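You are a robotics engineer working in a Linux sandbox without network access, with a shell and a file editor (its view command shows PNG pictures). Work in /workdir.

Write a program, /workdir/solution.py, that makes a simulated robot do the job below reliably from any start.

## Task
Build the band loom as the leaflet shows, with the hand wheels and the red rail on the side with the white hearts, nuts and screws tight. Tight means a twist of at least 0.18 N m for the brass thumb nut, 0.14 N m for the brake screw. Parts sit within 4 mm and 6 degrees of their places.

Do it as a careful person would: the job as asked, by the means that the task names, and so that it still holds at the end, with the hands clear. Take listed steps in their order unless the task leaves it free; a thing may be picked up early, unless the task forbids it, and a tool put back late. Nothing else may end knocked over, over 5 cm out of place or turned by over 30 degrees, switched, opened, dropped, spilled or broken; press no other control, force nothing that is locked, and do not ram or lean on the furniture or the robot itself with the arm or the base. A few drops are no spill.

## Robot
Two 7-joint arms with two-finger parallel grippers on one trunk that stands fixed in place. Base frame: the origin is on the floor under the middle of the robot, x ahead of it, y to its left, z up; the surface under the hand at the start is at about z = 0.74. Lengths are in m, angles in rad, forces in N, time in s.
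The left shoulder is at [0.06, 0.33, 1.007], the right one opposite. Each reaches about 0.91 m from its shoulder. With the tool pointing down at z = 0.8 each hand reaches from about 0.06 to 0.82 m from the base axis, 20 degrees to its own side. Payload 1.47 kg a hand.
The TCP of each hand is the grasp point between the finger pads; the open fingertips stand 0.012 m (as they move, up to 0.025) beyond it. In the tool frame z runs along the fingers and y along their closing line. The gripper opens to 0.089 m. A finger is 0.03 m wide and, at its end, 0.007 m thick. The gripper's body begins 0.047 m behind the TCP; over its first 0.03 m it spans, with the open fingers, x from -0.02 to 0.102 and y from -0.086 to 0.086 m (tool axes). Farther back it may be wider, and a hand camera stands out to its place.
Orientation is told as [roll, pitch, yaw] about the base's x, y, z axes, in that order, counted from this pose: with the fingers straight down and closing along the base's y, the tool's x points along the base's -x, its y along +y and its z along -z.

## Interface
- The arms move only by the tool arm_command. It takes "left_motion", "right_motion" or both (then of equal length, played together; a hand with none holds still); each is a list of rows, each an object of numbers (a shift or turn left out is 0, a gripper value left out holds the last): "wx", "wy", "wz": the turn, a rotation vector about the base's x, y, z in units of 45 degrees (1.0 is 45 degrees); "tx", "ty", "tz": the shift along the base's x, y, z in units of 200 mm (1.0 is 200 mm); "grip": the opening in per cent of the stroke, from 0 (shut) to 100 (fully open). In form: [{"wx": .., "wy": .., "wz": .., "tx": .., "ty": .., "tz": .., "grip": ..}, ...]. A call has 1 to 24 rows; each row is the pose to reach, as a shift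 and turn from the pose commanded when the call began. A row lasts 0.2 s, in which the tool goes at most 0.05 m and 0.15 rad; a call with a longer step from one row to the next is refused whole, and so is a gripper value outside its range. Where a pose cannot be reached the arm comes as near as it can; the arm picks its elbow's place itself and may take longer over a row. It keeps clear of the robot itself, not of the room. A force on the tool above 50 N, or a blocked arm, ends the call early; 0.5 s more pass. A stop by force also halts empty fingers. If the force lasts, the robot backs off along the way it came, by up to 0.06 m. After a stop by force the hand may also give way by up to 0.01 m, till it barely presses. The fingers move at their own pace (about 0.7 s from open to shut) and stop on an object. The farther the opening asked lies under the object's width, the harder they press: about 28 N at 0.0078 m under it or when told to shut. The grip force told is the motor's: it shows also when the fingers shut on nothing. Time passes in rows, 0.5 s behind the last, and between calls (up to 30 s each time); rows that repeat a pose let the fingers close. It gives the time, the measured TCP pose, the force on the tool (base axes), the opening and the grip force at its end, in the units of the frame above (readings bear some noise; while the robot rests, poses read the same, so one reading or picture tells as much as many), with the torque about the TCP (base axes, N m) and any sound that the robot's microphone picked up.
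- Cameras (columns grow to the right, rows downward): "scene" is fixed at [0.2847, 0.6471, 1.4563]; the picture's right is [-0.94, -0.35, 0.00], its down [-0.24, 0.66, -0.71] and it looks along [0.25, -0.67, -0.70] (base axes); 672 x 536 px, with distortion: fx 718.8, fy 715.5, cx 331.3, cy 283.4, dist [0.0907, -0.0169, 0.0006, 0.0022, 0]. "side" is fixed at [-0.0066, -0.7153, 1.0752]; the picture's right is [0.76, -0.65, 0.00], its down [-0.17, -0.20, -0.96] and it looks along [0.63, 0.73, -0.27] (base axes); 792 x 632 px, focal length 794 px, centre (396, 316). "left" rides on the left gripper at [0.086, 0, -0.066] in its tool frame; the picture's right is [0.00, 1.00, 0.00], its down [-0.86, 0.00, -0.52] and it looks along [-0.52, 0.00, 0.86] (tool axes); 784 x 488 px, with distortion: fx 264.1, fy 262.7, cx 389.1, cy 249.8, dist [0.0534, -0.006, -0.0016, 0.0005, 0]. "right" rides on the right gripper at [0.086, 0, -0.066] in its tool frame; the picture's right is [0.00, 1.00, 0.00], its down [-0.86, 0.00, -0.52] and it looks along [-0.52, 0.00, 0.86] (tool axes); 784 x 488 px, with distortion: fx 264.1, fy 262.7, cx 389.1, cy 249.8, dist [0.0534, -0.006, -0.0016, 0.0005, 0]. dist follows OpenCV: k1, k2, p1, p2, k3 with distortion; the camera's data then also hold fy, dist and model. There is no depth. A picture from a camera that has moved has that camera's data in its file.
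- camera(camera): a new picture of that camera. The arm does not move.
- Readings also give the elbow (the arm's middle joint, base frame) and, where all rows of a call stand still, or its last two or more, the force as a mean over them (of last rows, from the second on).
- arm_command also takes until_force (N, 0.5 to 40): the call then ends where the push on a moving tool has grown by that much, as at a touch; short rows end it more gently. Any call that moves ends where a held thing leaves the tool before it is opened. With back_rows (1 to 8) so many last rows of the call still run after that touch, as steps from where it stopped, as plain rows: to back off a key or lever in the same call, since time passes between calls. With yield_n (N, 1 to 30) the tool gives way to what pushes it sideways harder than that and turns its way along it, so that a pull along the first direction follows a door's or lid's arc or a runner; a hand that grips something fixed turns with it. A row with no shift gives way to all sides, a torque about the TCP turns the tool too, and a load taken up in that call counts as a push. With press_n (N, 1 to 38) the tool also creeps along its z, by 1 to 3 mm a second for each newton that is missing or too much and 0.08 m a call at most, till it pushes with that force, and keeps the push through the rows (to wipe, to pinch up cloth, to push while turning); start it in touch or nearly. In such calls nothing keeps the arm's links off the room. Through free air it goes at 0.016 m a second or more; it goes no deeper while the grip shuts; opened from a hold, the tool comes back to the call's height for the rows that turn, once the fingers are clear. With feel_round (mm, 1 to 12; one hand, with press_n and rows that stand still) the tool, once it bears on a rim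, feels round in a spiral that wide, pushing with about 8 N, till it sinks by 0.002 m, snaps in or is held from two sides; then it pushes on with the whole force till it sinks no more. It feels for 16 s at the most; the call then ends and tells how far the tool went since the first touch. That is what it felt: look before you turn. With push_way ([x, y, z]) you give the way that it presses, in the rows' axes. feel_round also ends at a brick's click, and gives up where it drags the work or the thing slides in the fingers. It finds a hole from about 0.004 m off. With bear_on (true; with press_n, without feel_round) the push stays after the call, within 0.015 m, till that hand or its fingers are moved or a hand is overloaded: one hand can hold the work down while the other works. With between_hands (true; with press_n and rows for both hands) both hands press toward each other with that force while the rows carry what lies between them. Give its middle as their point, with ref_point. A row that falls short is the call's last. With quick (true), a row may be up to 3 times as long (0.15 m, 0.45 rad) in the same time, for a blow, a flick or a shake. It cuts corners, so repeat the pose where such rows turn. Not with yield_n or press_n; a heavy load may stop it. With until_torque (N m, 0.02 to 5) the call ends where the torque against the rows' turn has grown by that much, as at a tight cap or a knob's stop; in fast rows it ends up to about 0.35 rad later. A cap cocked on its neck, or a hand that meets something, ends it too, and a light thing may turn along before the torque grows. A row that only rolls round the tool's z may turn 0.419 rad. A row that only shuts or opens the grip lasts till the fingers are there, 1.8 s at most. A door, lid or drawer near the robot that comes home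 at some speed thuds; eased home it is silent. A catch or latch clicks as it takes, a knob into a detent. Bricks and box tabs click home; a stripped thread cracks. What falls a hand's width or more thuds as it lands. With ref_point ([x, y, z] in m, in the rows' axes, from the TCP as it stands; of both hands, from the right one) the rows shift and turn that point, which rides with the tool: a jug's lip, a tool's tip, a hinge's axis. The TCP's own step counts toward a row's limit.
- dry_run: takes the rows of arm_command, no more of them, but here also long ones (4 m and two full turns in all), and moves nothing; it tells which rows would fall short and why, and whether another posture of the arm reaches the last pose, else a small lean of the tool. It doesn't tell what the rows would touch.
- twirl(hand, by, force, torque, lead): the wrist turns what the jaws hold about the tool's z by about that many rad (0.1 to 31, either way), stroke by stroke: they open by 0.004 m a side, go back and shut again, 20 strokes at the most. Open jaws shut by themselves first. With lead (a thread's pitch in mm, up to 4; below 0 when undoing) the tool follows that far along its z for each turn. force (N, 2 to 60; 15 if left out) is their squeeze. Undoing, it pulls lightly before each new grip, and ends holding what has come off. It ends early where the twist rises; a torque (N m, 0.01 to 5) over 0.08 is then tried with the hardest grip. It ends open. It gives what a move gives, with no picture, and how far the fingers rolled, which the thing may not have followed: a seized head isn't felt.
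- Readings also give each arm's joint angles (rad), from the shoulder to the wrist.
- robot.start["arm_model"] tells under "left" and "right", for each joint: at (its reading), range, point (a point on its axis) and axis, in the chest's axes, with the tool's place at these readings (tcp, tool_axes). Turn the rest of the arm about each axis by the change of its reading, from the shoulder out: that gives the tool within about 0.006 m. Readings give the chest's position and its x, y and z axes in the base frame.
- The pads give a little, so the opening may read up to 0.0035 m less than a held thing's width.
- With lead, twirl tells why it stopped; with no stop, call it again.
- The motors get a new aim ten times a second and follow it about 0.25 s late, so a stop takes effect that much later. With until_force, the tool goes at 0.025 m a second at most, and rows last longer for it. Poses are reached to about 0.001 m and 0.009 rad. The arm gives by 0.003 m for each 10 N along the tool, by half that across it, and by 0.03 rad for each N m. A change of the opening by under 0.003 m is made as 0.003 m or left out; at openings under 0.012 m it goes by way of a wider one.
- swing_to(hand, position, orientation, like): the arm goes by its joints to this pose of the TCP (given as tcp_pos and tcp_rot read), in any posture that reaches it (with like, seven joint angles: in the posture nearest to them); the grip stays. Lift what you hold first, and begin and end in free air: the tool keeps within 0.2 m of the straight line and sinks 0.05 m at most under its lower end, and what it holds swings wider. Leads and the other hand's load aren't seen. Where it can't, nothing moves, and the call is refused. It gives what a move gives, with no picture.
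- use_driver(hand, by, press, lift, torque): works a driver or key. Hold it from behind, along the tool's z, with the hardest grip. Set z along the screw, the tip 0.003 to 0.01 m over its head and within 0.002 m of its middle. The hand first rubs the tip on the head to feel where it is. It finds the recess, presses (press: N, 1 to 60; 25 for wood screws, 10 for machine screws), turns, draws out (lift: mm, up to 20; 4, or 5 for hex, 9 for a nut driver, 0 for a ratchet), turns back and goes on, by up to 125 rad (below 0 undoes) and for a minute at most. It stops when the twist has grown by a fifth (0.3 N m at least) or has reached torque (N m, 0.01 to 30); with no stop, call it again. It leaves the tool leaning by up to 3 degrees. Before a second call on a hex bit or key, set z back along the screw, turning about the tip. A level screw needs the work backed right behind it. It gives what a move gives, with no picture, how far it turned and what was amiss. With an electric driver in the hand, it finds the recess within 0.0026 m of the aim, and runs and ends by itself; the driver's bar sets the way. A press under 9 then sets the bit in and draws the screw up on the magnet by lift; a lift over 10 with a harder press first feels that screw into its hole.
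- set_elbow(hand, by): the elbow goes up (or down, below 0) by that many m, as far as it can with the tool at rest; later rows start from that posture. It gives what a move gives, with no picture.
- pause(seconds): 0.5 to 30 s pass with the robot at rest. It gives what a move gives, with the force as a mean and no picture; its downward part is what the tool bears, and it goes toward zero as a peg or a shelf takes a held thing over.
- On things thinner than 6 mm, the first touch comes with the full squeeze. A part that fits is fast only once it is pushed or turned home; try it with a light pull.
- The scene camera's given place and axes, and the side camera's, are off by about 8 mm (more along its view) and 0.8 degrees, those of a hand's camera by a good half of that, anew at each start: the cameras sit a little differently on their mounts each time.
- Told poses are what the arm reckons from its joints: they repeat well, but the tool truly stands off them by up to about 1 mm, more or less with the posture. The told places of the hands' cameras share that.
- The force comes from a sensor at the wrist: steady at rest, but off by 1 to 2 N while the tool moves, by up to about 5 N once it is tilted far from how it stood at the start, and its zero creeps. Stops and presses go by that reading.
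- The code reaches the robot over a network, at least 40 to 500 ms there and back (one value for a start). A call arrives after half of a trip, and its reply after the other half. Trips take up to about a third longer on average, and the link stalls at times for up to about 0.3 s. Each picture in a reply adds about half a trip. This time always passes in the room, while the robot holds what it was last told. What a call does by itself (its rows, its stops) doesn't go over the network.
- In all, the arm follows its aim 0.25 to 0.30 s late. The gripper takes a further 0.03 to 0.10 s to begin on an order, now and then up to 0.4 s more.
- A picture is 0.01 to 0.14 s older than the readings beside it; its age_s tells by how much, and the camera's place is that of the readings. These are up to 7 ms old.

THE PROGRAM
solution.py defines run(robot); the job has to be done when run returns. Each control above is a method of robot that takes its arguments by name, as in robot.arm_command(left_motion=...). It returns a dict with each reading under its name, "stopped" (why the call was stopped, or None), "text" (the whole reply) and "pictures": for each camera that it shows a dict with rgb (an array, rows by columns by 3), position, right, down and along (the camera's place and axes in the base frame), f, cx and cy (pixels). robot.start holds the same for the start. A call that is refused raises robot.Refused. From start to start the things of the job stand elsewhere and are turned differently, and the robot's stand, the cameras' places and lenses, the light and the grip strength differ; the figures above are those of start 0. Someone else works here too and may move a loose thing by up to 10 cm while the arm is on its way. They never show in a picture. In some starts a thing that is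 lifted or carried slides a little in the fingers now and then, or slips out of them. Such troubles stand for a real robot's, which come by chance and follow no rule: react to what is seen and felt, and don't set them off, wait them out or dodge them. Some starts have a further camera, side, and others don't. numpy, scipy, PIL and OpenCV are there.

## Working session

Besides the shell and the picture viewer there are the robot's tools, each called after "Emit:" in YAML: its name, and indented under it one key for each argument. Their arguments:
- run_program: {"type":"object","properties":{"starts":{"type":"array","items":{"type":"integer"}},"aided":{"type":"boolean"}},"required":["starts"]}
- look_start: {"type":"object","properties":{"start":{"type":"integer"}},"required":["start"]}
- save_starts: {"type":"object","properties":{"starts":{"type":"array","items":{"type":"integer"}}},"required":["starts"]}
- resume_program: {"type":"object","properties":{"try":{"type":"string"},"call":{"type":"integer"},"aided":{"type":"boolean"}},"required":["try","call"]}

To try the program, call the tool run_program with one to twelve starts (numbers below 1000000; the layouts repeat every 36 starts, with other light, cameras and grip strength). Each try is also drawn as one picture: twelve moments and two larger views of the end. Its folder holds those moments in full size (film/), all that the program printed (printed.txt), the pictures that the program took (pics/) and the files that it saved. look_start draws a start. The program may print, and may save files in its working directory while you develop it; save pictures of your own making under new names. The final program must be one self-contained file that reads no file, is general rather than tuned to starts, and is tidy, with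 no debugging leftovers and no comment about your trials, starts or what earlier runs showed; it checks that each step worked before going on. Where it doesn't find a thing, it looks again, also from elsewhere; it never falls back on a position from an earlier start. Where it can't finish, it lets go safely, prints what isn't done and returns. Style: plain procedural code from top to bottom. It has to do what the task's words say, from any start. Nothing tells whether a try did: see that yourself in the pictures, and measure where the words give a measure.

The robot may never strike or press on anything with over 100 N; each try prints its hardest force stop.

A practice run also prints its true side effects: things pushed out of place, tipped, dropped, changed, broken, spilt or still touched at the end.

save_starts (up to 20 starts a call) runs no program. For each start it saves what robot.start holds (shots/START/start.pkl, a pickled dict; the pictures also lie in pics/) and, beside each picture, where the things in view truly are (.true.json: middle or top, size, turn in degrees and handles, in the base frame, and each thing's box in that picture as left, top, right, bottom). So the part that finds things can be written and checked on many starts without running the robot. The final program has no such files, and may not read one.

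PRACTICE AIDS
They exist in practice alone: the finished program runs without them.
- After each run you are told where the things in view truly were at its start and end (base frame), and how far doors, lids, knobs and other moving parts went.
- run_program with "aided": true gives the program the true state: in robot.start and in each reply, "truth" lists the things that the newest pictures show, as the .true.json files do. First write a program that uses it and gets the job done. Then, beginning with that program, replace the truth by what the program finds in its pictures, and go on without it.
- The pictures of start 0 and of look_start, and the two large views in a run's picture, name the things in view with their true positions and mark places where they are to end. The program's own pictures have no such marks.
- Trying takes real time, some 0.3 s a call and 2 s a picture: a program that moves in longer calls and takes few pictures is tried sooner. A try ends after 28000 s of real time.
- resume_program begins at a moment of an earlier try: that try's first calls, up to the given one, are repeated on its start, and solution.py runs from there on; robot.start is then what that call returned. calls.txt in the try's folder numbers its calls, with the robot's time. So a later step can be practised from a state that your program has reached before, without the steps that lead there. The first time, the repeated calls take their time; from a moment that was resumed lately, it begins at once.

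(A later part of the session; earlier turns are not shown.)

```bash
cd /workdir; cat src/d_see.py src/e_find.py
```

```text
# ---------------------------------------------------------------- pictures

def make_view(picture, hand, tool, levers, gap):
    """A picture freed of its distortion, with its edges and the part of it that the fingers leave free."""
    f, cx, cy = picture["f"], picture["cx"], picture["cy"]
    height, width = picture["rgb"].shape[:2]
    lens, ideal = (np.array([[f, 0, cx], [0, fy, cy], [0, 0, 1]]) for fy in (picture.get("fy", f), f))
    u, v = cv2.initUndistortRectifyMap(lens, np.array(picture.get("dist", np.zeros(5)), float), None, ideal,
                                       (width, height), cv2.CV_32FC1)
    rgb = cv2.GaussianBlur(cv2.remap(picture["rgb"].astype(np.float32), u, v, cv2.INTER_CUBIC), (0, 0), 0.6)
    axes = Rotation.from_matrix(np.array([picture["right"], picture["down"], picture["along"]]).T).as_matrix()
    view = dict(hand=hand, told=tool, levers=levers, on_tool=inverse(tool) @ pose(picture["position"], axes), gap=gap, f=f,
                centre=np.array([cx, cy]), rgb=rgb, framed=(u > 3) & (u < width - 4) & (v > 3) & (v < height - 4))
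    place_view(view)
    fingers = np.zeros((height, width), np.uint8)
    for box in finger_model(gap)["boxes"]:
        corners = project(view, apply(view["tool"], list(itertools.product(*box.T))))[0]
        cv2.fillConvexPoly(fingers, cv2.convexHull(corners.astype(np.int32)), 1)
    view["free"] = view["framed"] & (cv2.dilate(fingers, np.ones((9, 9))) == 0)
    dx, dy = (cv2.Sobel(rgb, cv2.CV_32F, *order) for order in ((1, 0), (0, 1)))
    heading = np.arctan2((2 * dx * dy).sum(2), (dx * dx - dy * dy).sum(2)) / 2 + np.pi / 2
    edges = cv2.Canny(dx.astype(np.int16), dy.astype(np.int16), 22, 40, L2gradient=True) > 0
    view["edges"] = np.where(edges & view["free"], (heading * 16 / np.pi).astype(int) % 16, -9).astype(np.int8)
    return view


def take_view(hand):
    picture = command("camera", camera=hand)["pictures"][hand]
    return make_view(picture, hand, *joint_state(hand), finger_gap(hand))


def place_view(view):
    """Sets where the tool and its camera truly stood, by the calibration."""
    view["tool"] = nudged(view["told"], view["levers"] @ S["zero"][view["hand"]])
    view["camera"] = view["tool"] @ view["on_tool"] @ S["mount"][view["hand"]]


def project(view, points):
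    """Pixels of points, and the points in the camera's frame."""
    local = apply(inverse(view["camera"]), points)
    return local[..., :2] / np.maximum(local[..., 2:], 1e-3) * view["f"] + view["centre"], local


def at_pixels(image, uv):
    """The picture's values at pixels; those outside it read as its border."""
    height, width = image.shape[:2]
    return image[np.clip(uv[..., 1] + 0.5, 0, height - 1).astype(int), np.clip(uv[..., 0] + 0.5, 0, width - 1).astype(int)]


def colour_mask(view, colour):
    if colour not in view:
        hue, saturation, brightness = cv2.split(cv2.cvtColor(np.clip(view["rgb"], 0, 255) / 255, cv2.COLOR_RGB2HSV))
        h0, h1, s0, s1, b0, b1 = COLOURS[colour]
        view[colour] = (((hue - h0) % 360 <= h1 - h0) & (saturation >= s0) & (saturation <= s1)
                        & (brightness >= b0) & (brightness <= b1))
    return view[colour]


def edge_distances(view, colour):
    """For 8 headings, the distance of each pixel to an edge that runs that way beside the colour."""
    edges = np.where(cv2.dilate(colour_mask(view, colour).astype(np.uint8), np.ones((5, 5))) > 0, view["edges"], -9)
    return np.array([cv2.distanceTransform(((edges < 0) | ((edges - 2 * k + 1) % 16 > 3)).astype(np.uint8),
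                                           cv2.DIST_L2, 3) for k in range(8)])


def outline_match(model, poses, view, slack):
    """For many poses: the share of the outline that is in the picture, and the share that lies near edges."""
    T = (inverse(view["camera"]) @ poses).astype(np.float32)
    way = -unit(np.einsum("nij,ni->nj", T[:, :3, :3], T[:, :3, 3]))
    row = np.minimum(np.arccos(np.clip(way[:, 2], -1, 1)) * 12 / np.pi, 11).astype(int)
    column = (np.arctan2(way[:, 1], way[:, 0]) * 12 / np.pi + 12).astype(int) % 24
    turned = outline_table(model)[row * 24 + column].reshape(len(T), -1, 3) @ np.swapaxes(T[:, :3, :3], 1, 2)
    points, tangents = turned[:, 0::2] + T[:, None, :3, 3], turned[:, 1::2]
    depth = np.maximum(points[..., 2], 1e-3)
    x, y = points[..., 0] / depth, points[..., 1] / depth
    heading = np.arctan2(tangents[..., 1] - y * tangents[..., 2], tangents[..., 0] - x * tangents[..., 2])
    height, width = view["free"].shape
    u = np.clip(x * view["f"] + np.float32(view["centre"][0] + 0.5), 0, width - 1).astype(np.int32)
    v = np.clip(y * view["f"] + np.float32(view["centre"][1] + 0.5), 0, height - 1).astype(np.int32)
    shown = view["free"][v, u]
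    away = view["distances"][(heading * (8 / np.pi) + 8).astype(np.int32) % 8, v, u]
    near = 1 - away / (1.5 + slack * view["f"] / depth)
    return shown.mean(1), (shown * np.maximum(near, 0)).mean(1)


def unhidden(view, points, others):
    """Which points none of the other things hides."""
    eye, seen = view["camera"][:3, 3], np.ones(len(points), bool)
    sight = unit(points - eye)
    for other in others:
        model, back = S["models"][other["kind"]], inverse(other["pose"])
        close = np.flatnonzero(length(np.cross(sight, other["pose"][:3, 3] - eye)) < model["radius"])
        if len(close) and other["kind"] != "mat":
            seen[close] &= ~blocked(model, apply(back, points[close]), apply(back, eye), -0.4 * MM)
    return seen


def shown_edges(model, T, view, others):
    """The model's edge points that a view shows, in the model's frame."""
    eye = view["camera"][:3, 3]
    edges = visible_edges(model, apply(inverse(T), eye))
    points, back = apply(T, edges[:, :3]), inverse(view["tool"])
    keep = at_pixels(view["framed"], project(view, points)[0])
    keep &= ~blocked(finger_model(view["gap"]), apply(back, points), apply(back, eye), 1 * MM)
    return edges[keep][unhidden(view, points[keep], others)]


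def edge_misses(edges, T, view, radius):
    """How far across, in pixels, the nearest picture edge is from each model edge point, and how that changes."""
    points = apply(T, edges[:, :3])
    uv, local = project(view, points)
    along = unit(project(view, points + 0.2 * MM * edges[:, 3:] @ T[:3, :3].T)[0] - uv)
    across = along[:, ::-1] * [-1, 1]
    offsets = np.arange(-np.ceil(radius) - 1, np.ceil(radius) + 1.1, 0.5)
    grid = (uv[:, None, None] + across[:, None, None] * offsets[:, None]
            + along[:, None, None] * np.array([-1, 1])[:, None, None]).astype(np.float32).reshape(len(uv), -1, 2)
    strips = cv2.remap(view["rgb"], grid, None, cv2.INTER_CUBIC).reshape(len(uv), 2, -1, 3)
    profile = strips.mean(1)
    slope = length(profile[:, 2:] - profile[:, :-2])
    before, peak, after = slope[:, :-2], slope[:, 1:-1], slope[:, 2:]
    straight = length(strips[:, 0, 2:-2] - strips[:, 1, 2:-2]) < peak + 3
    offsets = offsets[2:-2] + 0.25 * (before - after) / np.minimum(before - 2 * peak + after, -1e-6)
    merit = np.where((peak >= before) & (peak > after) & (peak > 4) & straight & (np.abs(offsets) < radius),
                     peak / (peak + 8) * np.exp(-(offsets / radius) ** 2), 0)
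    best = np.arange(len(uv)), merit.argmax(1)
    pull = np.c_[across, -(across * local[:, :2]).sum(1) / local[:, 2]] * view["f"] / local[:, 2:]
    miss = np.where(merit[best] > 0, offsets[best], 0)
    weight = np.where(merit[best] > 0, peak[best] / (peak[best] + 8) / (1 + (3 * miss / radius) ** 2), 0)
    outward = pull @ view["camera"][:3, :3].T
    return dict(miss=miss, weight=weight, by_thing=np.c_[outward, np.cross(points - T[:3, 3], outward)],
                by_camera=-np.c_[pull, np.cross(local, pull)])


def fit_pose(kind, T, views, others=(), radii=(4, 3, 2, 1.5, 1.5), spread=(0.02, 0.02, 0.02, 0.5, 0.5, 0.5), axes=np.eye(3)):
    """Moves a model onto the edges in the views; spread tells how far it may shift and turn along the axes."""
    model, start = S["models"][kind], T
    both = np.kron(np.eye(2), axes)
    prior = both @ np.diag(1 / np.square(spread)) @ both.T
    for k, radius in enumerate(radii):
        if k % 2 == 0:
            shown = [(view, shown_edges(model, T, view, others)) for view in views]
        H, g = prior.copy(), prior @ step_between(T, start)
        for view, edges in shown:
            if len(edges) > 5:
                e = edge_misses(edges, T, view, radius)
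                H += e["by_thing"].T * e["weight"] @ e["by_thing"]
                g += e["by_thing"].T * e["weight"] @ e["miss"]
        T = nudged(T, np.linalg.solve(H, g))
    return T


def agreement(kind, T, views, others=()):
    """How well the views bear out a thing at a pose, from 0 to 1, and how many whole views of it they hold."""
    model, total, count = S["models"][kind], 0, 0
    for view in views:
        edges = shown_edges(model, T, view, others)
        if len(edges) > 5:
            e = edge_misses(edges, T, view, 2.5)
            share = len(edges) / len(visible_edges(model, apply(inverse(T), view["camera"][:3, 3])))
            body = apply(T, model["body"])
            uv = project(view, body)[0][unhidden(view, body, others)]
            coloured = at_pixels(colour_mask(view, model["colour"]), uv)[at_pixels(view["free"], uv)]
            total += share * np.mean((e["weight"] > 0) * np.exp(-(e["miss"] / 1.2) ** 2)) * min(
                (coloured.sum() + 1) / (0.7 * len(coloured) + 1), 1)
            count += share
    return total / max(count, 1e-9), count


# ---------------------------------------------------------------- finding things

def covers(kind, points, margin):
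    """Which points lie over the mat or the base, grown by the margin."""
    over = np.zeros(len(points), bool)
    for thing in every(kind):
        reach = S["models"][kind]["boxes"][0, 1, :2] + margin
        over |= (np.abs(apply(inverse(thing["pose"]), points)[:, :2]) < reach).all(1)
    return over


def grounds(middle, reach, step, margin):
    """Grid points round a place, on each surface that may bear a thing there."""
    x, y = np.meshgrid(*(np.arange(-r, r + step, step) for r in np.broadcast_to(reach, 2)))
    points = np.c_[x.ravel() + middle[0], y.ravel() + middle[1], np.zeros(x.size)]
    if not every("mat"):
        return points + MAT_Z * Z
    off_base = ~covers("base", points, -margin)
    return np.vstack([points[off_base & ~covers("mat", points, -margin)] + TABLE_Z * Z,
                      points[off_base & covers("mat", points, margin)] + MAT_Z * Z,
                      points[covers("base", points, margin)] + BASE_Z * Z])


def ground_under(point):
    return BASE_Z if covers("base", point[None], 0)[0] else MAT_Z if covers("mat", point[None], 0)[0] else TABLE_Z


def orientations(model, step, leaning):
    """The orientations in which a thing may lie, or else lean."""
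    ups = model["rests"]
    if leaning:
        slopes = [a for a in np.arange(0, 360, 22.5) if a % 90 or model["round"]]
        ups = [turn(axis, a) @ up for axis, up in ((Y, Z), (X, Z))[:2 - model["round"]] for a in slopes]
    headings = turn(Z, np.arange(0, 360, 180 / np.ceil(min(model["size"] / step * 1.2, 45))))
    R = np.concatenate([headings @ turn_onto(up, Z) for up in ups])
    return R[distinct(model, R, 3 if len(headings) > 40 else 7)]


def search_step(model):
    return np.clip(model["size"] / 14, 2.5 * MM, 8 * MM)


def prepared(view, colour, others):
    """A view with its distances to the edges of a colour, and the depth at which known things block it."""
    depth = np.where(view["free"], np.float32(9), np.float32(0))
    for thing in others:
        if thing["kind"] not in ("mat", "base", "leaflet"):
            for box in S["models"][thing["kind"]]["hulls"]:
                uv, local = project(view, apply(thing["pose"], list(itertools.product(*box.T))))
                if local[:, 2].min() > 0.02:
                    covered = cv2.fillConvexPoly(np.zeros(depth.shape, np.uint8), cv2.convexHull(uv.astype(np.int32)), 1)
                    np.minimum(depth, local[:, 2].max(), out=depth, where=covered > 0)
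    return dict(view, distances=edge_distances(view, colour), depth=depth)


def in_sight(view, points):
    """Which points a prepared view shows, their pixels and their depths."""
    uv, local = project(view, points)
    return (at_pixels(view["depth"], uv) > local[..., 2]) & (local[..., 2] > 0.03), uv, local[..., 2]


def match(model, poses, views, slack, least=-1):
    """How well the outline at each pose lies on edges in the views; poses that fall under the least are given up."""
    tally, alive = np.zeros((len(poses), 2)), np.ones(len(poses), bool)
    for view in views:
        shown = np.flatnonzero(alive)
        shown = shown[in_sight(view, poses[shown, :3, 3])[0] | (model["size"] > 0.1)]
        for first in range(0, len(shown), 4000):
            some = shown[first:first + 4000]
            tally[some] += np.transpose(outline_match(model, poses[some], view, slack))
        alive &= tally[:, 1] > least * tally[:, 0] - 0.2
    return alive * tally[:, 1] / (tally[:, 0] + 0.6)


def guesses(model, views, middle, reach, thorough):
    """Poses on a grid round a place at which the model may be, the likeliest first."""
    step = search_step(model)
    thickness = np.sort(model["high"] - model["low"])[1]
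    likely = [np.where(cv2.dilate(colour_mask(view, model["colour"]).astype(np.uint8), np.ones((7, 7))),
                       view["distances"].min(0), 999) for view in views]
    ground = grounds(middle, reach, step, min(model["size"] / 3, 0.03))
    choices = [(ground, orientations(model, step, False))]
    if thorough:
        choices.append((ground, orientations(model, step, True)))
    elif model["size"] < 0.05:
        brink = covers("mat", ground, 0.02) & ~covers("mat", ground, -0.01)
        choices.append((ground[brink], orientations(model, step, True)))
    poses = []
    for points, R in choices:
        heights = np.round(lowest(model, R), 3)
        for height in np.unique(heights):
            seeds, votes = points + height * Z, np.zeros((2, len(points)))
            for view, near in zip(views, likely):
                shown, uv, depth = in_sight(view, seeds)
                votes += [shown, shown & (at_pixels(near, uv) * depth / view["f"] < thickness / 2 + step)]
            seeds = seeds[(votes[1] >= min(len(views), 2)) & (votes[1] >= 0.5 * votes[0])]
            poses.append(pose(seeds[:, None], R[heights == height]).reshape(-1, 4, 4).astype(np.float32))
    poses = np.concatenate(poses)
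    scores = match(model, poses, views, step, 0.35)
    return poses[np.argsort(-scores)[:min(np.count_nonzero(scores), 20000)]].astype(float)


def polished(model, poses, views):
    """The best matching pose round each of these rough ones, and its match."""
    random = np.random.default_rng(0)
    for reach in search_step(model) * np.array([0.9, 0.45, 0.25]):
        steps = random.uniform(-reach, reach, (90, 4)) * (np.arange(90) > 0)[:, None]
        tries = pose(poses[:, None, :3, 3] + steps[:, :3] * [1, 1, 0.3],
                     turn(Z, np.degrees(steps[:, 3] / model["radius"])) @ poses[:, None, :3, :3])
        scores = match(model, tries.reshape(-1, 4, 4), views, reach / 2).reshape(len(poses), -1)
        poses = tries[np.arange(len(poses)), scores.argmax(1)]
    return poses, scores.max(1)


def laid_flat(model, T):
    """The pose in which the thing rests on the surface under it, if it nearly does."""
    ups = (model["flips"] @ model["rests"].T).transpose(0, 2, 1).reshape(-1, 3)
    up = T[2, :3]
    if model["round"]:
        ups = np.c_[np.outer(length(ups[:, :2]), unit(up[:2])), ups[:, 2]]
    rest = ups[np.argmax(ups @ up)]
    if rest @ up < 0.96:
        return None
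    R = turn_onto(T[:3, :3] @ rest, Z) @ T[:3, :3]
    return pose([*T[:2, 3], ground_under(T[:3, 3]) + lowest(model, R)], R)


def settle(kind, T, views, others):
    """Fits a thing as it lies flat and as it leans; gives the merit and the pose of the more credible fit."""
    model, fits = S["models"][kind], []
    free = fit_pose(kind, T, views, others, (3, 3, 2, 1.5))
    flat = laid_flat(model, T)
    flat = laid_flat(model, free) if flat is None else pose(T[:3, 3], flat[:3, :3])
    if flat is not None:
        flat = fit_pose(kind, flat, views, others, (3, 2, 1.5, 1.5), (0.02, 0.02, 3e-4, 1e-4, 1e-4, 0.5))
        fits.append((merit(kind, flat, views, others) - hovering(model, flat), flat))
    fits.append((merit(kind, free, views, others) - hovering(model, free) - 0.05, free))
    return max(fits, key=lambda fit: fit[0])


def hovering(model, T):
    """What speaks against a pose that touches no surface or sinks into one."""
    below = [level for level in (TABLE_Z, MAT_Z, BASE_Z) if level <= ground_under(T[:3, 3]) + 0.009]
    height = T[2, 3] - lowest(model, T[:3, :3]) - np.array(below)
    return np.clip(20 * (np.maximum(height - 2 * MM, -height - 1 * MM)), 0, 0.12).min()


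def look_alikes(model, T):
    """The other poses in which the thing would fill the same room."""
    extent, middle = model["high"] - model["low"], (model["high"] + model["low"]) / 2
    R = Rotation.create_group("O").as_matrix()
    R = np.concatenate([[np.eye(3)], R[np.abs(np.abs(R) @ extent - extent).max(1) < 5 * MM]])
    poses = [T @ pose(middle - r @ middle, r) for r in R[distinct(model, R, 10)][1:]]
    return [other for other in poses if (laid_flat(model, other) is None) == (laid_flat(model, T) is None)]


def overlaps(kind, T, others):
    body = apply(T, S["models"][kind]["body"])
    return any(inside(S["models"][t["kind"]], apply(inverse(t["pose"]), body)).mean() > 0.25
               for t in others if t["kind"] != "mat")


def nearest_views(views, point, count):
    """The prepared views that show a point from nearest by."""
    showing = [view for view in views if in_sight(view, point)[0]]
    return sorted(showing, key=lambda view: length(project(view, point)[1]))[:count]


def candidates(kind, views, middle, reach, thorough, count):
    """The best fitting thing of this kind at each of the likeliest places."""
    model, others, places, found = S["models"][kind], known(), [], []
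    views = [prepared(view, model["colour"], others) for view in views]
    poses = guesses(model, views, middle, reach, thorough)
    while len(poses) and len(places) < 3 * count:
        here = length(poses[:, :3, 3] - poses[0, :3, 3]) < min(0.4 * model["size"], 0.03)
        tries, poses = poses[here][:300], poses[~here]
        near = nearest_views(views, tries[0, :3, 3], 6)
        if near and not overlaps(kind, tries[0], others):
            places.append((*polished(model, tries[distinct(model, tries[:, :3, :3], 25)[:6]], near), near))
    for tries, scores, near in sorted(places, key=lambda place: -place[1].max()):
        tries = tries[np.argsort(-scores)[:3]]
        if len(found) == count or overlaps(kind, tries[0], [c for c in found if c["merit"] > SURE]):
            continue
        fits = [settle(kind, T, near, others) for T in tries]
        score, T = max(fits, key=lambda fit: fit[0])
        if score > 0.3 and look_alikes(model, T):
            tries = polished(model, np.array(look_alikes(model, T)), near)[0]
            score, T = max(fits + [settle(kind, T, near, others) for T in tries], key=lambda fit: fit[0])
        found.append(dict(kind=kind, pose=T, merit=score, views=[dict(view, distances=None) for view in near[:4]]))
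    return found


def merit(kind, T, views, others):
    score, count = agreement(kind, T, views, others)
    return score * count / (count + 0.25)


def known(without=()):
    return [t for t in S["things"] if t["pose"] is not None and not any(t is w for w in without)]


def find(things, views, middle, reach, least=SURE, thorough=False):
    """Gives the things that have no pose the best fitting ones near a place; tells the doubtful fits left over."""
    kinds = [thing["kind"] for thing in lost(things)]
    found = [c for kind in sorted(set(kinds)) for c in candidates(kind, views, middle, reach, thorough, len(kinds) + 2)]
    found.sort(key=lambda c: -c["merit"])
    for c in found:
        waiting = [thing for thing in lost(things) if thing["kind"] == c["kind"]]
        if waiting and c["merit"] > least and not overlaps(c["kind"], c["pose"], known()):
            waiting[0].update(c)
    return [c for c in found if c["merit"] > 0.25 and not overlaps(c["kind"], c["pose"], known())]


def lost(things):
    return [thing for thing in things if thing["pose"] is None]


def look(hand, target, count, distance=0.26):
    """Takes pictures of a place from sides that differ as much as the arm allows."""
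    ray = CAMERA_AXES @ unit(np.array([0, -0.3, 1]))
    downward = turn(Y, np.degrees(np.arcsin(-ray[0]))) @ TOOL_AT_ZERO
    leans = [np.eye(3)] + [turn(turn(Z, a) @ X, b) for a in range(0, 360, 30) for b in (18, 33, 48)]
    R = (np.array(leans)[:, None] @ turn(Z, np.arange(0, 360, 30)) @ downward).reshape(-1, 3, 3)
    R = R[R[:, 2, 2] < -0.7]
    tools, rays = pose(target - R @ (CAMERA_AT + distance * ray), R), R @ ray
    joints, usable = in_reach(hand, tools)
    around = obstacles()
    usable &= (hand_room(tools, FULL_GAP, around) > 0.015) & (gaps(forearm_boxes(hand, joints), around) > 0.015)
    for other in known():
        if length(other["pose"][:3, 3] - target) > 0.03 and other["kind"] not in ("mat", "base"):
            back = inverse(other["pose"])
            usable &= ~blocked(S["models"][other["kind"]], apply(back, target - distance * rays), apply(back, target), 0)
    views, fresh = [], np.full(len(R), 2.0)
    while len(views) < count and usable.any():
        effort = np.abs(joints - natural_joints(hand)).max(1)
        k = np.argmax(np.where(usable, fresh - 0.2 * effort - 2 * np.abs(rays[:, 2] + 0.92) - R[:, 2, 2], -9))
        usable[k] = False
        try:
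            travel(hand, tools[k], FULL_GAP)
        except Blocked:
            continue
        views.append(take_view(hand))
        apart = np.arccos(np.clip((np.einsum("nij,ij->n", R, R[k]) - 1) / 2, -1, 1))
        fresh = np.minimum(fresh, np.minimum(length(rays - rays[k]) / 0.6, 1) + np.minimum(apart / 1.4, 1))
    return views


def calibrate(views, radii):
    """Finds how the cameras sit on their mounts and how far the joints read off, together with the base's pose."""
    base = every("base")[0]
    prior = np.diag(1 / np.square([1, 1, 1e-6, 1e-6, 1e-6, 1] + 2 * ([0.0015] * 6 + [0.0003] * 7)))
    for radius in radii:
        offsets = [np.r_[step_between(S["mount"][hand], np.eye(4)), -S["zero"][hand]] for hand in HANDS]
        H, g = prior.copy(), prior @ np.concatenate([np.zeros(6), *offsets])
        for view in views:
            edges = shown_edges(S["models"]["base"], base["pose"], view, known([base]))
            edges = edges[np.abs(edges[:, 2]) < 1e-4]
            if len(edges) > 30:
                e = edge_misses(edges, base["pose"], view, radius)
                shift, spin = view["levers"][:3].T, view["levers"][3:].T
                by_joints = -e["by_thing"] @ np.c_[shift + np.cross(spin, base["pose"][:3, 3] - view["tool"][:3, 3]), spin].T
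                J = np.hstack([e["by_thing"]] + [np.c_[e["by_camera"], by_joints] * (view["hand"] == hand) for hand in HANDS])
                H, g = H + J.T * e["weight"] @ J, g + J.T * e["weight"] @ e["miss"]
        steps = np.linalg.solve(H, g)
        base["pose"] = nudged(base["pose"], steps[:6])
        for hand, step in zip(HANDS, steps[6:].reshape(2, 13)):
            S["mount"][hand] = S["mount"][hand] @ nudged(np.eye(4), step[:6])
            S["zero"][hand] = S["zero"][hand] + step[6:]
        for view in views:
            place_view(view)
```

```bash
cd /workdir; cat src/f_survey.py src/g_plan.py
```

```text
# ---------------------------------------------------------------- the first look round

def set_up(robot):
    start = robot.start
    S.update(robot=robot, reading=start, arms=start["arm_model"], chest=np.array(start["chest position"]), things=[],
             held=dict.fromkeys(HANDS), mount=dict.fromkeys(HANDS, np.eye(4)), zero=dict.fromkeys(HANDS, np.zeros(7)),
             models={kind: make_model(shape) for kind, shape in SHAPES.items()})
    for hand in HANDS:
        move(hand, shifted(tool_pose(hand), Z * (1.1 - tool_pose(hand)[2, 3])), gap=FULL_GAP)
    for hand in HANDS:
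        swing(hand, park_pose(hand))


def add(*kinds):
    things = [dict(kind=kind, pose=None) for kind in kinds]
    S["things"] += things
    return things


def levelled(T, height):
    return pose([*T[:2, 3], height], turn(Z, np.degrees(np.arctan2(T[1, 0], T[0, 0]))))


def on_base(x, y, z=0):
    """A point given in mm from the middle of the base's top, with the hearts toward -x."""
    return apply(every("base")[0]["pose"], np.array([x, y, z]) * MM)


def find_base():
    """Finds the base and the leaflet from high above, and turns the base's frame by the hearts."""
    base, leaflet = add("base", "leaflet")
    views = []
    for hand, y in (("left", 0.05), ("left", 0.2), ("right", -0.15)):
        views += look(hand, np.array([0.58, y, MAT_Z]), 3, 0.43)
        find([base], views[::-1], (0.55, 0), (0.35, 0.4), 0.15)
        find([leaflet], views, (0.8, 0), 0.3, 0.15)
        if not lost(S["things"]):
            break
    else:
        raise Trouble("the base or the leaflet was not found")
    base["pose"] = levelled(base["pose"], BASE_Z)
    whiteness = [sum(at_pixels(view["rgb"], project(view, on_base(x, y))[0]).min()
                     for y in (-55, 55) for view in base["views"]) for x in (-69, 69)]
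    if whiteness[1] > whiteness[0]:
        base["pose"] = base["pose"] @ pose(R=turn(Z, 180))
    return views


def find_mat(views):
    """The mat is the green patch round the base."""
    x, y = np.meshgrid(np.arange(-500, 500, 4), np.arange(-700, 700, 4))
    points = apply(every("base")[0]["pose"], np.stack([x, y, np.full(x.shape, -22)], 2) * MM)
    votes = np.zeros(x.shape)
    for view in views:
        uv = project(view, points)[0]
        votes += at_pixels(view["free"], uv) * (at_pixels(colour_mask(view, "green"), uv) - 0.4)
    green = cv2.morphologyEx((votes > 0.5).astype(np.uint8), cv2.MORPH_OPEN, np.ones((3, 3)))
    patch = max(cv2.findContours(green, cv2.RETR_EXTERNAL, cv2.CHAIN_APPROX_NONE)[0], key=cv2.contourArea)
    corners = cv2.boxPoints(cv2.minAreaRect(points[patch[:, 0, 1], patch[:, 0, 0], :2].astype(np.float32)))
    short = min(corners[1] - corners[0], corners[2] - corners[1], key=length)
    guess = pose([*corners.mean(0), MAT_Z], turn(Z, np.degrees(np.arctan2(short[1], short[0]))))
    fitted = fit_pose("mat", guess, views, known(), (8, 6, 4, 3, 2), (0.02, 0.02, 1e-5, 1e-5, 1e-5, 0.1))
    add("mat")[0]["pose"] = fitted


def look_round():
    """Takes pictures of the whole work place with both hands, and calibrates their cameras on the base."""
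    views = find_base()
    base, leaflet = S["things"]
    middle = on_base(0, 0)
    for hand, places in (("left", [(-0.12, 0.33), (0.1, 0.36), (0.2, 0.15)]), ("right", [(-0.1, -0.33), (0.1, -0.3)])):
        views += look(hand, middle, 4)
        for x, y in places:
            views += look(hand, middle + [x, y, 0], 2)
    calibrate(views, (14, 12, 10, 8, 6, 5, 4, 4, 3, 3, 2, 2, 1.5))
    for hand in HANDS:
        if agreement("base", base["pose"], [view for view in views if view["hand"] == hand])[0] < 0.5:
            raise Trouble(f"the {hand} camera could not be calibrated")
    leaflet["pose"] = fit_pose("leaflet", leaflet["pose"], views, known([leaflet]), (8, 6, 4, 3))
    return views


def look_closer(point, count, distance):
    """Pictures of a place by the hand that is nearer to it, or else by the other."""
    for hand in sorted(HANDS, key=lambda hand: length(shoulder(hand) - point)):
        views = look(hand, point, count, distance)
        if views:
            return views
    return []


def seek(things, views, middle, reach):
    """Finds things in the views, looking closer where a fit is doubtful; tells whether all are found."""
    for thorough in (False, True):
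        doubtful = find(things, views, middle, reach, thorough=thorough)
        for c in doubtful[:len(lost(things)) + 2]:
            same = [thing for thing in lost(things) if thing["kind"] == c["kind"]]
            if same and not overlaps(c["kind"], c["pose"], known()):
                close = look_closer(c["pose"][:3, 3], 3, 0.15 + S["models"][c["kind"]]["size"] / 2)
                views += close
                find(lost(things), close + c["views"][:1], c["pose"][:3, 3], 0.03, LIKELY, True)
        if not lost(things):
            return True
    return False


def seek_everywhere(things, views):
    """Searches the whole work place, with more pictures from elsewhere for as long as something is missing."""
    for places in ([], [(x, y) for y in (380, 130, -130, -380) for x in (-140, 170)],
                   [(x, y) for y in (-420, -220, 0, 220, 420) for x in (-180, 40, 260)]):
        views += [view for x, y in places for view in look_closer(on_base(x, y, -22), 1, 0.24)]
        if seek(things, views[-24:], on_base(60, 0), (0.31, 0.47)):
            return
    raise Trouble(f"the {lost(things)[0]['kind']} was not found")


def find_holder(kind, thing, offset):
    """A holder is under the thing that it holds."""
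    model = S["models"][kind]
    along = thing["pose"][:3, 2 if S["models"][thing["kind"]]["round"] else 0]
    guess = pose(thing["pose"][:3, 3] + offset * along, turn(Z, np.degrees(np.arctan2(along[1], along[0]))))
    guess = levelled(guess, ground_under(guess[:3, 3]) - model["low"][2])
    guess = fit_pose(kind, guess, thing["views"], known(), (3, 2), (0.001, 0.001, 1e-5, 1e-5, 1e-5, 0.01))
    add(kind)[0]["pose"] = guess


def find_parts(views):
    find_mat(views)
    seek_everywhere(add("warp beam", "cloth beam", "heddle"), views)
    find_holder("heddle stand", every("heddle")[0], 0)
    for beam in every("warp beam") + every("cloth beam"):
        find_holder("cradle", beam, 0)
    for kinds in (["screw block"], ["red rail", "blue rail"], ["notched post"] * 4 + ["grooved post"] * 2,
                  ["washer"] * 2, ["nut"] * 2, ["screw"] * 2):
        seek_everywhere(add(*kinds), views)


# ---------------------------------------------------------------- planning grips

def grips_of(kind):
    """Tool poses in a thing's frame, the widths there, and costs that are low for a broad hold near the middle."""
    model = S["models"][kind]
    if "grips" not in model:
        across, back = (a.ravel() * MM for a in np.meshgrid(np.arange(-14.5, 15), np.arange(0.5, 25)))
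        found = []
        for axis, width, points, insets in GRIPS[kind]:
            width, reach, rows = width * MM, tip_reach(width * MM), []
            pads = [np.c_[across, np.full(across.shape, side * (width / 2 - 0.5 * MM)), reach - back] for side in (-1, 1)]
            R = (turn_onto(Y, axis) @ turn(Y, np.arange(0, 360, 15))[:, None] @ turn(Z, [0, 180])).reshape(-1, 3, 3)
            asides = (0, -0.01, 0.01) if model["size"] < 0.06 else (0,)
            for point, inset, aside in itertools.product(np.array(points) * MM, np.array(insets) * MM, asides):
                tools = pose(point - R @ [aside, 0, reach - inset], R)
                room = gaps(placed_boxes(hand_model(width + PLAY), tools), placed_boxes(model, np.eye(4))).min(1)
                rows += [(T, min(inside(model, apply(T, pad)).sum() for pad in pads), length(point), aside)
                         for T in tools[room > 4 * MM]]
            broadest = min(max(row[1] for row in rows), 250)
            found += [(T, width, 0.25 * broadest / min(area, broadest) + 5 * offset + 50 * abs(aside), aside == 0)
                      for T, area, offset, aside in rows if area > 0.15 * broadest]
        model["grips"] = dict(zip(("tools", "widths", "costs", "centred"), map(np.array, zip(*found))))
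    return model["grips"]


def variants(model, T):
    """The poses in which a thing looks just as it does at this one."""
    if not model["round"]:
        return T @ pose(R=model["flips"])
    level = unit(np.cross(Z, T[:3, 2])) if abs(T[2, 2]) < 0.9999 else Y
    R = np.stack([np.cross(level, T[:3, 2]), level, T[:3, 2]], 1)
    return pose(T[:3, 3], (R @ model["flips"][:, None] @ turn(Z, np.arange(0, 360, 15))).reshape(-1, 3, 3))


def aligned(model, T, goal):
    """The pose that is as good as the goal and needs the least turn from T."""
    options = goal[:3, :3] @ model["flips"]
    if model["round"]:
        options = [turn_onto(T[:3, 2], R[:, 2]) @ T[:3, :3] for R in options]
    return pose(goal[:3, 3], max(options, key=lambda R: np.trace(R.T @ T[:3, :3])))


def backed(T, distance):
    return shifted(T, -distance * T[..., :3, 2])


def efforts(tools, gap, rise, around):
    """For both hands, what it costs to work at each tool pose: coming along the fingers and going straight up."""
    costs = np.full((2, len(tools)), np.inf)
    ok = np.flatnonzero((tools[:, 2, 2] < -0.38) & (np.abs(tools[:, 2, 1]) < 0.72))
    room = np.full(len(tools), 0.008)
    for back, up in ((0, 0), (APPROACH / 2, 0), (APPROACH, 0), (0, rise / 2), (0, rise)):
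        if len(ok):
            room[ok] = np.minimum(room[ok], hand_room(shifted(backed(tools[ok], back), up * Z), gap, around, 0.011))
            ok = ok[room[ok] > 0.6 * MM]
    for k, hand in enumerate(HANDS):
        near = ok[length(tools[ok, :3, 3] - 0.25 * tools[ok, :3, 2] - shoulder(hand)) < 0.8]
        if len(near):
            poses = np.concatenate([tools[near], backed(tools[near], APPROACH), shifted(tools[near], rise * Z)])
            joints, reached = in_reach(hand, poses)
            reached &= gaps(forearm_boxes(hand, joints), around) > 0.01
            joints, reached = joints.reshape(3, -1, 7), reached.reshape(3, -1).all(0)
            strain = 0.02 * joints[0, :, 6] ** 2 + 0.1 * joints[0, :, 4] ** 2 + 2 * np.maximum(0.9 - joints[..., 3].min(0), 0)
            slant = 2.5 * (1 + tools[near, 2, 2]) + 1.5 * np.abs(tools[near, 2, 1])
            costs[k, near] = np.where(reached, strain + slant + 120 * (0.008 - room[near]), np.inf)
    return costs


def holds(kind, spot, around, wanted, play, leans=(0,), lifts=(0,)):
    """For both hands and each wanted grip: the least cost and the tool pose of holding a thing at a spot.

    A thing may lean about its x in the closing fingers, or be let go a little above its spot, at a cost.
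    """
    grips, T = grips_of(kind), spot_pose(spot)
    changes = list(itertools.product(leans, lifts))
    poses = np.array([variants(S["models"][kind], shifted(T @ pose(R=turn(X, lean)), lift * Z)) for lean, lift in changes])
    tools = poses.reshape(-1, 1, 4, 4) @ grips["tools"]
    if spot.get("torque"):
        wanted = wanted & (grips["tools"][:, 2, 2] < -0.999) & grips["centred"]
    costs = np.full((2,) + tools.shape[:2], np.inf)
    for width in np.unique(grips["widths"][wanted]):
        some = wanted & (grips["widths"] == width)
        costs[:, :, some] = efforts(tools[:, some].reshape(-1, 4, 4), width + play, spot["depth"] + HOVER,
                                    around).reshape(2, len(tools), -1)
    costs += np.repeat([abs(lean) / 12 + 30 * lift for lean, lift in changes], poses.shape[1])[:, None]
    return costs.min(1), tools[costs.argmin(1), np.arange(len(wanted))]


def make_spot(on, at, depth=0, **details):
    """A place for a part, given in the frame of the thing it is on; depth is how far the part goes down into it."""
    return dict(on=on, at=at, depth=depth, **details)


def spot_pose(spot):
    return spot["on"]["pose"] @ spot["at"]


def stopovers(thing, around):
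    """Free places where a thing can be put down to be gripped anew or by the other hand."""
    model, mat = S["models"][thing["kind"]], every("mat")[0]
    x, y = np.meshgrid(np.arange(-0.15, 0.151, 0.015), np.arange(-0.39, 0.391, 0.015))
    points = np.c_[x.ravel(), y.ravel(), np.zeros(x.size)]
    frames = mat["pose"] @ pose(points + 0.03 * Z)
    room = gaps((frames, np.tile([1e-3, 1e-3, 0.03], (len(points), 1))), around, 0.08)
    reach = np.max([length(frames[:, :2, 3] - shoulder(hand)[:2]) for hand in HANDS], 0)
    worth, spots = np.minimum(room, 0.065) - 0.15 * np.abs(reach - 0.58), []
    for _ in range(3):
        point = points[np.argmax(np.where(room > min(model["radius"], 0.025) + 0.008, worth, -9))]
        worth = worth - 0.05 * (length(points - point) < 0.12)
        for up in model["rests"]:
            R = turn(Z, np.arange(0, 360, 45)) @ turn_onto(up, Z)
            spots += [make_spot(mat, pose(point + lowest(model, r) * Z, r)) for r in R[distinct(model, R, 10)]]
    spots = [spot for spot in spots if gaps(placed_boxes(model, spot_pose(spot)), around).min() > 0.01
             and covers("mat", apply(spot_pose(spot), model["body"]), -0.01).all()]
    if thing["kind"] == "screw":
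        holes = [make_spot(block, pose(np.array([x, 0, 5.5]) * MM), 22 * MM, lifts=(0, 0.007, 0.012))
                 for block in every("screw block") for x in (-30, 30)]
        spots = [spot for spot in spots if spot["at"][2, 2] < 0.5] + [
            hole for hole in holes if all(length(other["pose"][:3, 3] - spot_pose(hole)[:3, 3]) > 0.02
                                          for other in every("screw") if other is not thing)]
    return spots


def route(thing, goal, hops, play):
    """The cheapest way of a thing to its goal in so many moves at the most: its cost and its first move."""
    kind, around = thing["kind"], obstacles([thing])
    grips = grips_of(kind)
    wanted = grips["centred"] | (play < PLAY)
    spots = [goal, make_spot(thing, np.eye(4), thing.get("depth", 0.018))]
    put = [holds(kind, goal, around, wanted, play)]
    take = put + [holds(kind, spots[1], around, wanted, play, leans=(0, -10, 10, -18, 18) if "rail" in kind else (0,))]
    put = put + [(np.full(put[0][0].shape, np.inf), None)]
    wanted = (grips["centred"] & (hops > 2)) | np.isfinite(take[0][0]).any(0) | np.isfinite(take[1][0]).any(0)
    for spot in stopovers(thing, around) if hops > 1 and np.isfinite(take[1][0]).any() else []:
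        spots.append(spot)
        take.append(holds(kind, spot, around, wanted, play))
        put.append(holds(kind, spot, around, wanted, play, lifts=spot["lifts"]) if "lifts" in spot else take[-1])
    leaving, arriving = (np.array([costs + grips["costs"] / 2 for costs, _ in options]) for options in (take, put))
    moves = np.array([(arriving + costs).min((1, 2)) for costs in leaving]) + 1.2
    remaining = np.r_[0, np.full(len(spots) - 1, np.inf)]
    for _ in range(hops - 1):
        remaining = np.minimum(remaining, (moves + remaining).min(1))
    stop = np.argmin(moves[1] + remaining)
    k, g = np.unravel_index(np.argmin(leaving[1] + arriving[stop]), leaving.shape[1:])
    return dict(cost=moves[1, stop] + remaining[stop], thing=thing, spot=spots[stop], hand=HANDS[k], play=play,
                grip=grips["tools"][g], width=grips["widths"][g], take=take[1][1][k, g], put=put[stop][1][k, g])


def plan(things, goal):
    """The next move for one of the things, the one that gets to the goal most easily if any gets there at once."""
    best = min((route(thing, goal, 1, PLAY) for thing in things), key=lambda way: way["cost"])
    for thing, (hops, play, good) in itertools.product(things, ((2, PLAY, 3.3), (3, PLAY / 2, 9))):
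        if best["cost"] > (good if thing is things[0] else 99):
            best = min(best, route(thing, goal, hops, play), key=lambda way: way["cost"])
    if best["cost"] > 99:
        raise Blocked(f"no way to grip the {things[0]['kind']} was found")
    return best
```

```bash
cd /workdir; cat src/h_handle.py src/i_task.py; cat solution.py; cat dev/lib.py dev/rec.py dev/ed.py
```

```text
# ---------------------------------------------------------------- picking up and setting down

def refit(thing, view):
    """Fits a resting thing anew in a close view; tells how well it shows there."""
    kind, others = thing["kind"], known([thing])
    flat = laid_flat(S["models"][kind], thing["pose"])
    give = 0.002 if flat is not None and length(step_between(flat, thing["pose"])[3:]) < 0.02 else 0.02
    T = fit_pose(kind, thing["pose"], [view], others, (6, 4, 3, 2, 1.5, 1.5), (0.002, 0.002, give / 20, give, give, 0.05))
    return agreement(kind, T, [view], others)[0], T


def pick_up(way):
    """Looks at the part from close by, grips it and lifts it."""
    hand, thing, gap = way["hand"], way["thing"], way["width"] + way["play"]
    travel(hand, backed(way["take"], APPROACH), gap)
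    view = take_view(hand)
    score, T = refit(thing, view)
    log("pick", thing["kind"], round(score, 2), (step_between(thing["pose"], T) * 1000).round(1), desc(T))
    if score < 0.35:
        raise Trouble(f"the {thing['kind']} is not where it was")
    tool = T @ inverse(thing["pose"]) @ way["take"]
    thing["pose"] = T
    stopped = move(hand, backed(tool, 0.04), rest=1) or move(hand, [backed(tool, 0.01)] + [
        backed(tool, d * MM) for d in (7.5, 5, 2.5, 0)], until_force=4)
    if stopped and length(step_between(tool, tool_pose(hand))[:3]) > 3 * MM:
        raise Trouble(f"the fingers met something on their way to the {thing['kind']}")
    grip(hand, 0)
    if abs(finger_gap(hand) + 1.5 * MM - way["width"]) > 3 * MM:
        raise Trouble(f"the {thing['kind']} was not gripped as planned")
    off = apply(inverse(tool_pose(hand)), tool[:3, 3]) * [1, 0, 1]
    thing.update(pose=None, in_hand=pose(off) @ inverse(way["grip"]))
    S["held"][hand] = thing
    if move(hand, shifted(tool_pose(hand), Z * (thing.pop("depth", 0.018) + HOVER)), pace=0.3):
        raise Trouble(f"the {thing['kind']} could not be lifted")


def see_in_hand(hand, view):
    """Measures how the part sits between the fingers."""
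    thing, tool = S["held"][hand], view["tool"]
    T = fit_pose(thing["kind"], tool @ thing["in_hand"], [view], known(), (8, 6, 4, 3, 2, 2),
                 (0.001, 0.0003, 0.001, 0.005, 0.03, 0.005), tool[:3, :3])
    score = agreement(thing["kind"], T, [view], known())[0]
    log("in hand", round(score, 2), (step_between(thing["in_hand"], inverse(tool) @ T) * 1000).round(1))
    thing["in_hand"] = inverse(tool) @ T


def line_up(way):
    """Holds the part over its spot and measures both in one picture; gives the tool pose that seats it."""
    hand, thing, spot = way["hand"], way["thing"], way["spot"]
    model, goal, tool = S["models"][thing["kind"]], spot_pose(spot), way["put"]
    for _ in range(3):
        tool = aligned(model, tool @ thing["in_hand"], goal) @ inverse(thing["in_hand"])
        travel(hand, shifted(tool, Z * (spot["depth"] + HOVER)))
        view = take_view(hand)
        see_in_hand(hand, view)
        if spot["on"]["kind"] != "mat":
            score, T = refit(spot["on"], view)
            log("ref", round(score, 2), (step_between(spot["on"]["pose"], T) * 1000).round(1))
            goal = T @ spot["at"]
        better = aligned(model, tool @ thing["in_hand"], goal) @ inverse(thing["in_hand"])
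        step = step_between(tool, better)
        if length(step[:3]) < 4 * MM and length(step[3:]) < 0.07:
            return better
    raise Trouble(f"the {thing['kind']} could not be lined up")


def lower(hand, tool, depth):
    """Lowers the part gently till it bears; tells how far it is still above its place."""
    move(hand, shifted(tool, Z * (depth + 4 * MM)), rest=1)
    heights = np.arange(depth + 4 * MM, -3.1 * MM, -2 * MM)
    move(hand, shifted(tool, np.outer(heights, Z)), until_force=4)
    return tool_pose(hand)[2, 3] - tool[2, 3]


def let_go(hand, gap):
    thing = S["held"][hand]
    thing["pose"], S["held"][hand] = tool_pose(hand) @ thing.pop("in_hand"), None
    grip(hand, gap)
    move(hand, backed(tool_pose(hand), APPROACH), pace=0.4, rest=1)


def set_down(way):
    hand, thing, spot = way["hand"], way["thing"], way["spot"]
    tool = line_up(way)
    left = lower(hand, tool, spot["depth"])
    log("left", round(left * 1000, 1))
    if left > 3 * MM and "lifts" not in spot:
        move(hand, tool_pose(hand), rest=2, press_n=10, feel_round=3, push_way=[0, 0, -1])
        log("felt", (step_between(tool, tool_pose(hand)) * 1000).round(1))
    let_go(hand, way["width"] + way["play"])
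    thing["pose"] = aligned(S["models"][thing["kind"]], thing["pose"], spot_pose(spot))
    score, T = refit(thing, take_view(hand))
    log("placed", round(score, 2), (step_between(thing["pose"], T) * 1000).round(1))
    thing.update(pose=T, depth=max(spot["depth"], 0.018))


def fit_part(seat):
    for _ in range(4):
        way = plan([t for t in every(seat["kind"]) if not any(t is s["part"] for s in S["seats"])], seat)
        log("PLAN", seat["kind"], way["hand"], round(way["cost"], 1), "final" if way["spot"] is seat else "stop")
        pick_up(way)
        set_down(way)
        if way["spot"] is seat:
            seat["part"] = way["thing"]
            return


# ---------------------------------------------------------------- the loom

def seats():
    """The leaflet's steps 2 to 9: for each part, where it goes."""
    base, rail = every("base")[0], every("red rail")[0]
    along, across = turn(Z, 90), turn(Y, 90)
    rows = [("notched post", base, (x, y, 20), along, 14, 0) for y in (-110, 110) for x in (68, -68)]
    rows += [("grooved post", base, (x, 0, 20), turn(Z, -90 * np.sign(x)), 104, 0) for x in (59, -59)]
    rows += [("warp beam", base, (0, 110, 40), across, 20, 0), ("cloth beam", base, (0, -110, 40), across, 20, 0)]
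    rows += [("red rail", base, (-68, 0, 56.7), along, 36, 0), ("blue rail", base, (68, 0, 56.7), along, 36, 0)]
    rows += [("washer", base, (x, 0, 69.5), along, 24.3, 0) for x in (68, -68)]
    rows += [("nut", base, (x, 0, 97), along, 0, 0.26) for x in (68, -68)]
    rows += [("screw", rail, (x, 0, 24.5), along, 0, 0.2) for x in (110, -110)]
    rows += [("heddle", base, (0, 0, 45), along, 54, 0)]
    return [make_spot(on, pose(np.array(at) * MM, R), depth * MM, kind=kind, torque=torque, part=None)
            for kind, on, at, R, depth, torque in rows]
import sys; sys.path.insert(0,'/workdir/dev')
import lib,rec,traceback
from lib import *
log=rec.log
def tw(hand,kind,torque):
    for k in range(5):
        r=lib.command('twirl',hand=hand,by=31,lead=1.0,torque=torque); log({a:b for a,b in r.items() if not a.startswith(('left_','right_','chest','text','truth','pictures'))})
        take_view(hand); rec.show_truth([kind])
        if r['stopped']: break
def run(robot):
    try:
        rec.restore(robot,'/workdir/runs/009_start0/state238.pkl')
        for seat in (S['seats'][13],S['seats'][14]):
            kind=seat['kind']
            while True:
                way=plan(every(kind),seat); hand=way['hand']; log('PLAN',kind,hand,way['cost'],way['spot'] is seat); pick_up(way)
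                if way['spot'] is seat: break
                set_down(way); rec.show_truth([kind])
            tool=line_up(way); rec.show_truth([kind]); d=.016 if kind=='nut' else .018
            low=shifted(tool,-d*Z)
            log('left',lower(hand,low,d)); take_view(hand); rec.show_truth([kind])
            tw(hand,kind,seat['torque']); let_go(hand,.04); take_view(hand)
        fit_part(S['seats'][16]); rec.show_truth()
    except Exception: print(traceback.format_exc()); rec.log(traceback.format_exc())
    rec.save()
"""dev: load the src modules into one namespace"""
import glob,sys,pickle,time,numpy as np,cv2
sys.path.insert(0,'/workdir/dev')
for _f in sorted(glob.glob('/workdir/src/*.py')):
    exec(compile(open(_f).read(),_f,'exec'),globals())
from viz import sheet
np.set_printoptions(precision=4,suppress=True,linewidth=170)
def offline(start=0):
    st=pickle.load(open(f'/workdir/shots/{start}/start.pkl','rb'))
    S.update(reading=st,arms=st['arm_model'],chest=np.array(st['chest position']),things=[],held={h:None for h in HANDS},mount={h:np.eye(4) for h in HANDS},zero={h:np.zeros(7) for h in HANDS})
    if 'models' not in S: S['models']={k:make_model(v) for k,v in SHAPES.items()}
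    return st
def old_views(path,he=None):
    out=[]
    for p in pickle.load(open(path,'rb')):
        h=p['cam']
        if h not in HANDS: continue
        S['reading']=p['reading']
        if he is not None:
            e=np.load(he); S['mount'][h]=pose(e[3:],Rotation.from_rotvec(e[:3]).as_matrix().T)
        out.append(make_view(p,h,tool_pose(h),finger_gap(h)))
    return out
def overlay(view,things,sc=1,crop=None,others=(),size=None,pad=15):
    im=np.clip(view['rgb'],0,255).astype(np.uint8); lo=np.zeros(2,int)
    H,W=im.shape[:2]
    if crop is not None:
        m=S['models'][crop['kind']]; uv=project(view,apply(crop['pose'],m['edges'][:,:3]))[0]
        lo=np.clip(uv.min(0)-pad,0,[W-10,H-10]).astype(int); hi=np.clip(uv.max(0)+pad,lo+10,[W,H]).astype(int)
        im=im[lo[1]:hi[1],lo[0]:hi[0]]
        if size: sc=size/max(im.shape[:2])
    im=np.ascontiguousarray(cv2.resize(im,None,fx=sc,fy=sc,interpolation=cv2.INTER_CUBIC))
    for t in things:
        if t['pose'] is None: continue
        e=shown_edges(S['models'][t['kind']],t['pose'],view,[o for o in others if o is not t and o['pose'] is not None])
        if not len(e): continue
        for q in (project(view,apply(t['pose'],e[:,:3]))[0]-lo+0.5)*sc-0.5:
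            cv2.circle(im,(int(round(q[0])),int(round(q[1]))),1 if sc>1.1 else 0,(255,0,255),-1)
    return im
def desc(T):
    return f"{(T[:3,3]*1000).round(1).tolist()} yaw {np.degrees(np.arctan2(T[1,0],T[0,0])):.1f} tilt {np.degrees(np.arccos(np.clip(T[2,2],-1,1))):.1f}"
def load(run):
    d=pickle.load(open(glob.glob(f'/workdir/runs/{run}*/rec.pkl')[0],'rb')); S['mount']=d['mount']; S['zero']=d['zero']; S['things']=d['things']; return d
def rview(r):
    p=dict(r['picture']); p['rgb']=cv2.imdecode(p['rgb'],1); return make_view(p,r['hand'],r['tool'],r['levers'],r['gap'])
from truth import truth
NAMES={'wooden washer':'washer','brake rail':'red rail','plain rail':'blue rail','rigid heddle':'heddle','brass thumb nut':'nut','brake screw':'screw'}
def true_list(s): return [dict(t,kind=NAMES.get(t['name'],t['name'])) for t in truth(s%36)]
SURV=['007_start0','007_start5']+[f'008_start{s}' for s in (2,3,6,8,9,12,16,19,21,30)]
def load(run):
    d=pickle.load(open(f'/workdir/runs/{run}/rec.pkl','rb')); S['mount']=d['mount']; S['zero']=d['zero']; S['things']=d['things']; return d
"""dev: logging and recording around the src modules"""
import lib,pickle,time,traceback,numpy as np,cv2
from lib import S,desc
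T0=time.time(); REC=[]
def log(*a):
    with open('log.txt','a') as f: print(f"[{time.time()-T0:5.0f} {S['reading']['time'] if 'reading' in S else 0:6.1f}]",*a,file=f)
lib.log=log
_cmd=lib.command; NC=[0]
def command(control,**k):
    r=_cmd(control,**k); NC[0]+=1
    if control=='camera':
        h=k['camera']; p=dict(r['pictures'][h]); p['rgb']=cv2.imencode('.png',p['rgb'])[1]
        REC.append(dict(picture=p,hand=h,tool=lib.joint_state(h)[0],levers=lib.joint_state(h)[1],gap=lib.finger_gap(h),truth=r.get('truth'),call=NC[0],mount=S['mount'][h].copy(),things=[dict(kind=t['kind'],pose=t['pose']) for t in S['things']],held=S['held'][h] and dict(kind=S['held'][h]['kind'],in_hand=S['held'][h]['in_hand'])))
        log(f'#{NC[0]} picture {len(REC)-1}',h)
    elif control=='dry_run': log(f'#{NC[0]} dry',r['text'][:200])
    else:
        h=k.get('hand') or ('left' if 'left_motion' in k else 'right')
        o={a:b for a,b in k.items() if a not in('hand','left_motion','right_motion','position','orientation','like')}
        log(f"#{NC[0]} {control[:5]} {h[0]} n={len(k.get(h+'_motion',[]))} {o or ''} p={np.round(np.array(r[h+'_tcp_pos'])*1000,1).tolist()} r={np.round(np.degrees(r[h+'_tcp_rot'])).astype(int).tolist()} F={r[h+'_contact_force']} gap={r[h+'_finger_gap']*1000:.1f}/{r[h+'_grasp_force']} ez={r[h+'_elbow'][2]:.2f} q3,5,7={np.round(r[h+'_joint angles'],1)[[2,4,6]].tolist()} {r['stopped'] or ''}")
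        if control!='arm_command' and control!='swing_to' or o.get('feel_round') or 'short' in r['text'] or 'sound' in r['text']: log('    ',[l for l in r['text'].split('\n') if not l.startswith(('left_','right_','chest','time','left joints','right joints'))])
    return r
lib.command=command
def save(name='rec.pkl'):
    pickle.dump(dict(rec=REC,things=S['things'],mount=S['mount'],zero=S['zero'],start_truth=S['robot'].start.get('truth')),open(name,'wb'))
lib.desc=desc
import copy
def checkpoint(tag=''):
    for t in S['things']: t.pop('views',None)
    pickle.dump({k:v for k,v in S.items() if k not in('robot','models')},open(f'state{NC[0]}.pkl','wb')); log(f'=== checkpoint {NC[0]} {tag}')
def restore(robot,path):
    S.update(pickle.load(open(path,'rb'))); S['robot']=robot; S['reading']=robot.start
    S['models']={k:lib.make_model(v) for k,v in lib.SHAPES.items()}; NC[0]=int(path.split('state')[-1][:-4])
def show_truth(kinds=None):
    for t in (REC[-1]['truth'] or []):
        k=lib.NAMES.get(t['name'],t['name'])
        if kinds is None or k in kinds: log('   truth',k,t['centre'],t.get('yaw'),t.get('tilt'))
def sub(f,a,b,n=1):
    f=f if f.startswith('/') else '/workdir/'+f
    s=open(f).read(); assert s.count(a)>=1,(f,a); open(f,'w').write(s.replace(a,b) if n==0 else s.replace(a,b,n))
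def put(f,name,text):
    """replace a whole top-level function"""
    import re
    f='/workdir/'+f; s=open(f).read(); m=re.search(r'^def '+name+r'\(.*?(?=^def |^# ---|\Z)',s,re.S|re.M); assert m,name
    end=m.end()==len(s)
    open(f,'w').write((s[:m.start()]+(text.strip('\n')+('\n' if end else '\n\n\n') if text else '')+s[m.end():]).rstrip('\n')+'\n')
```

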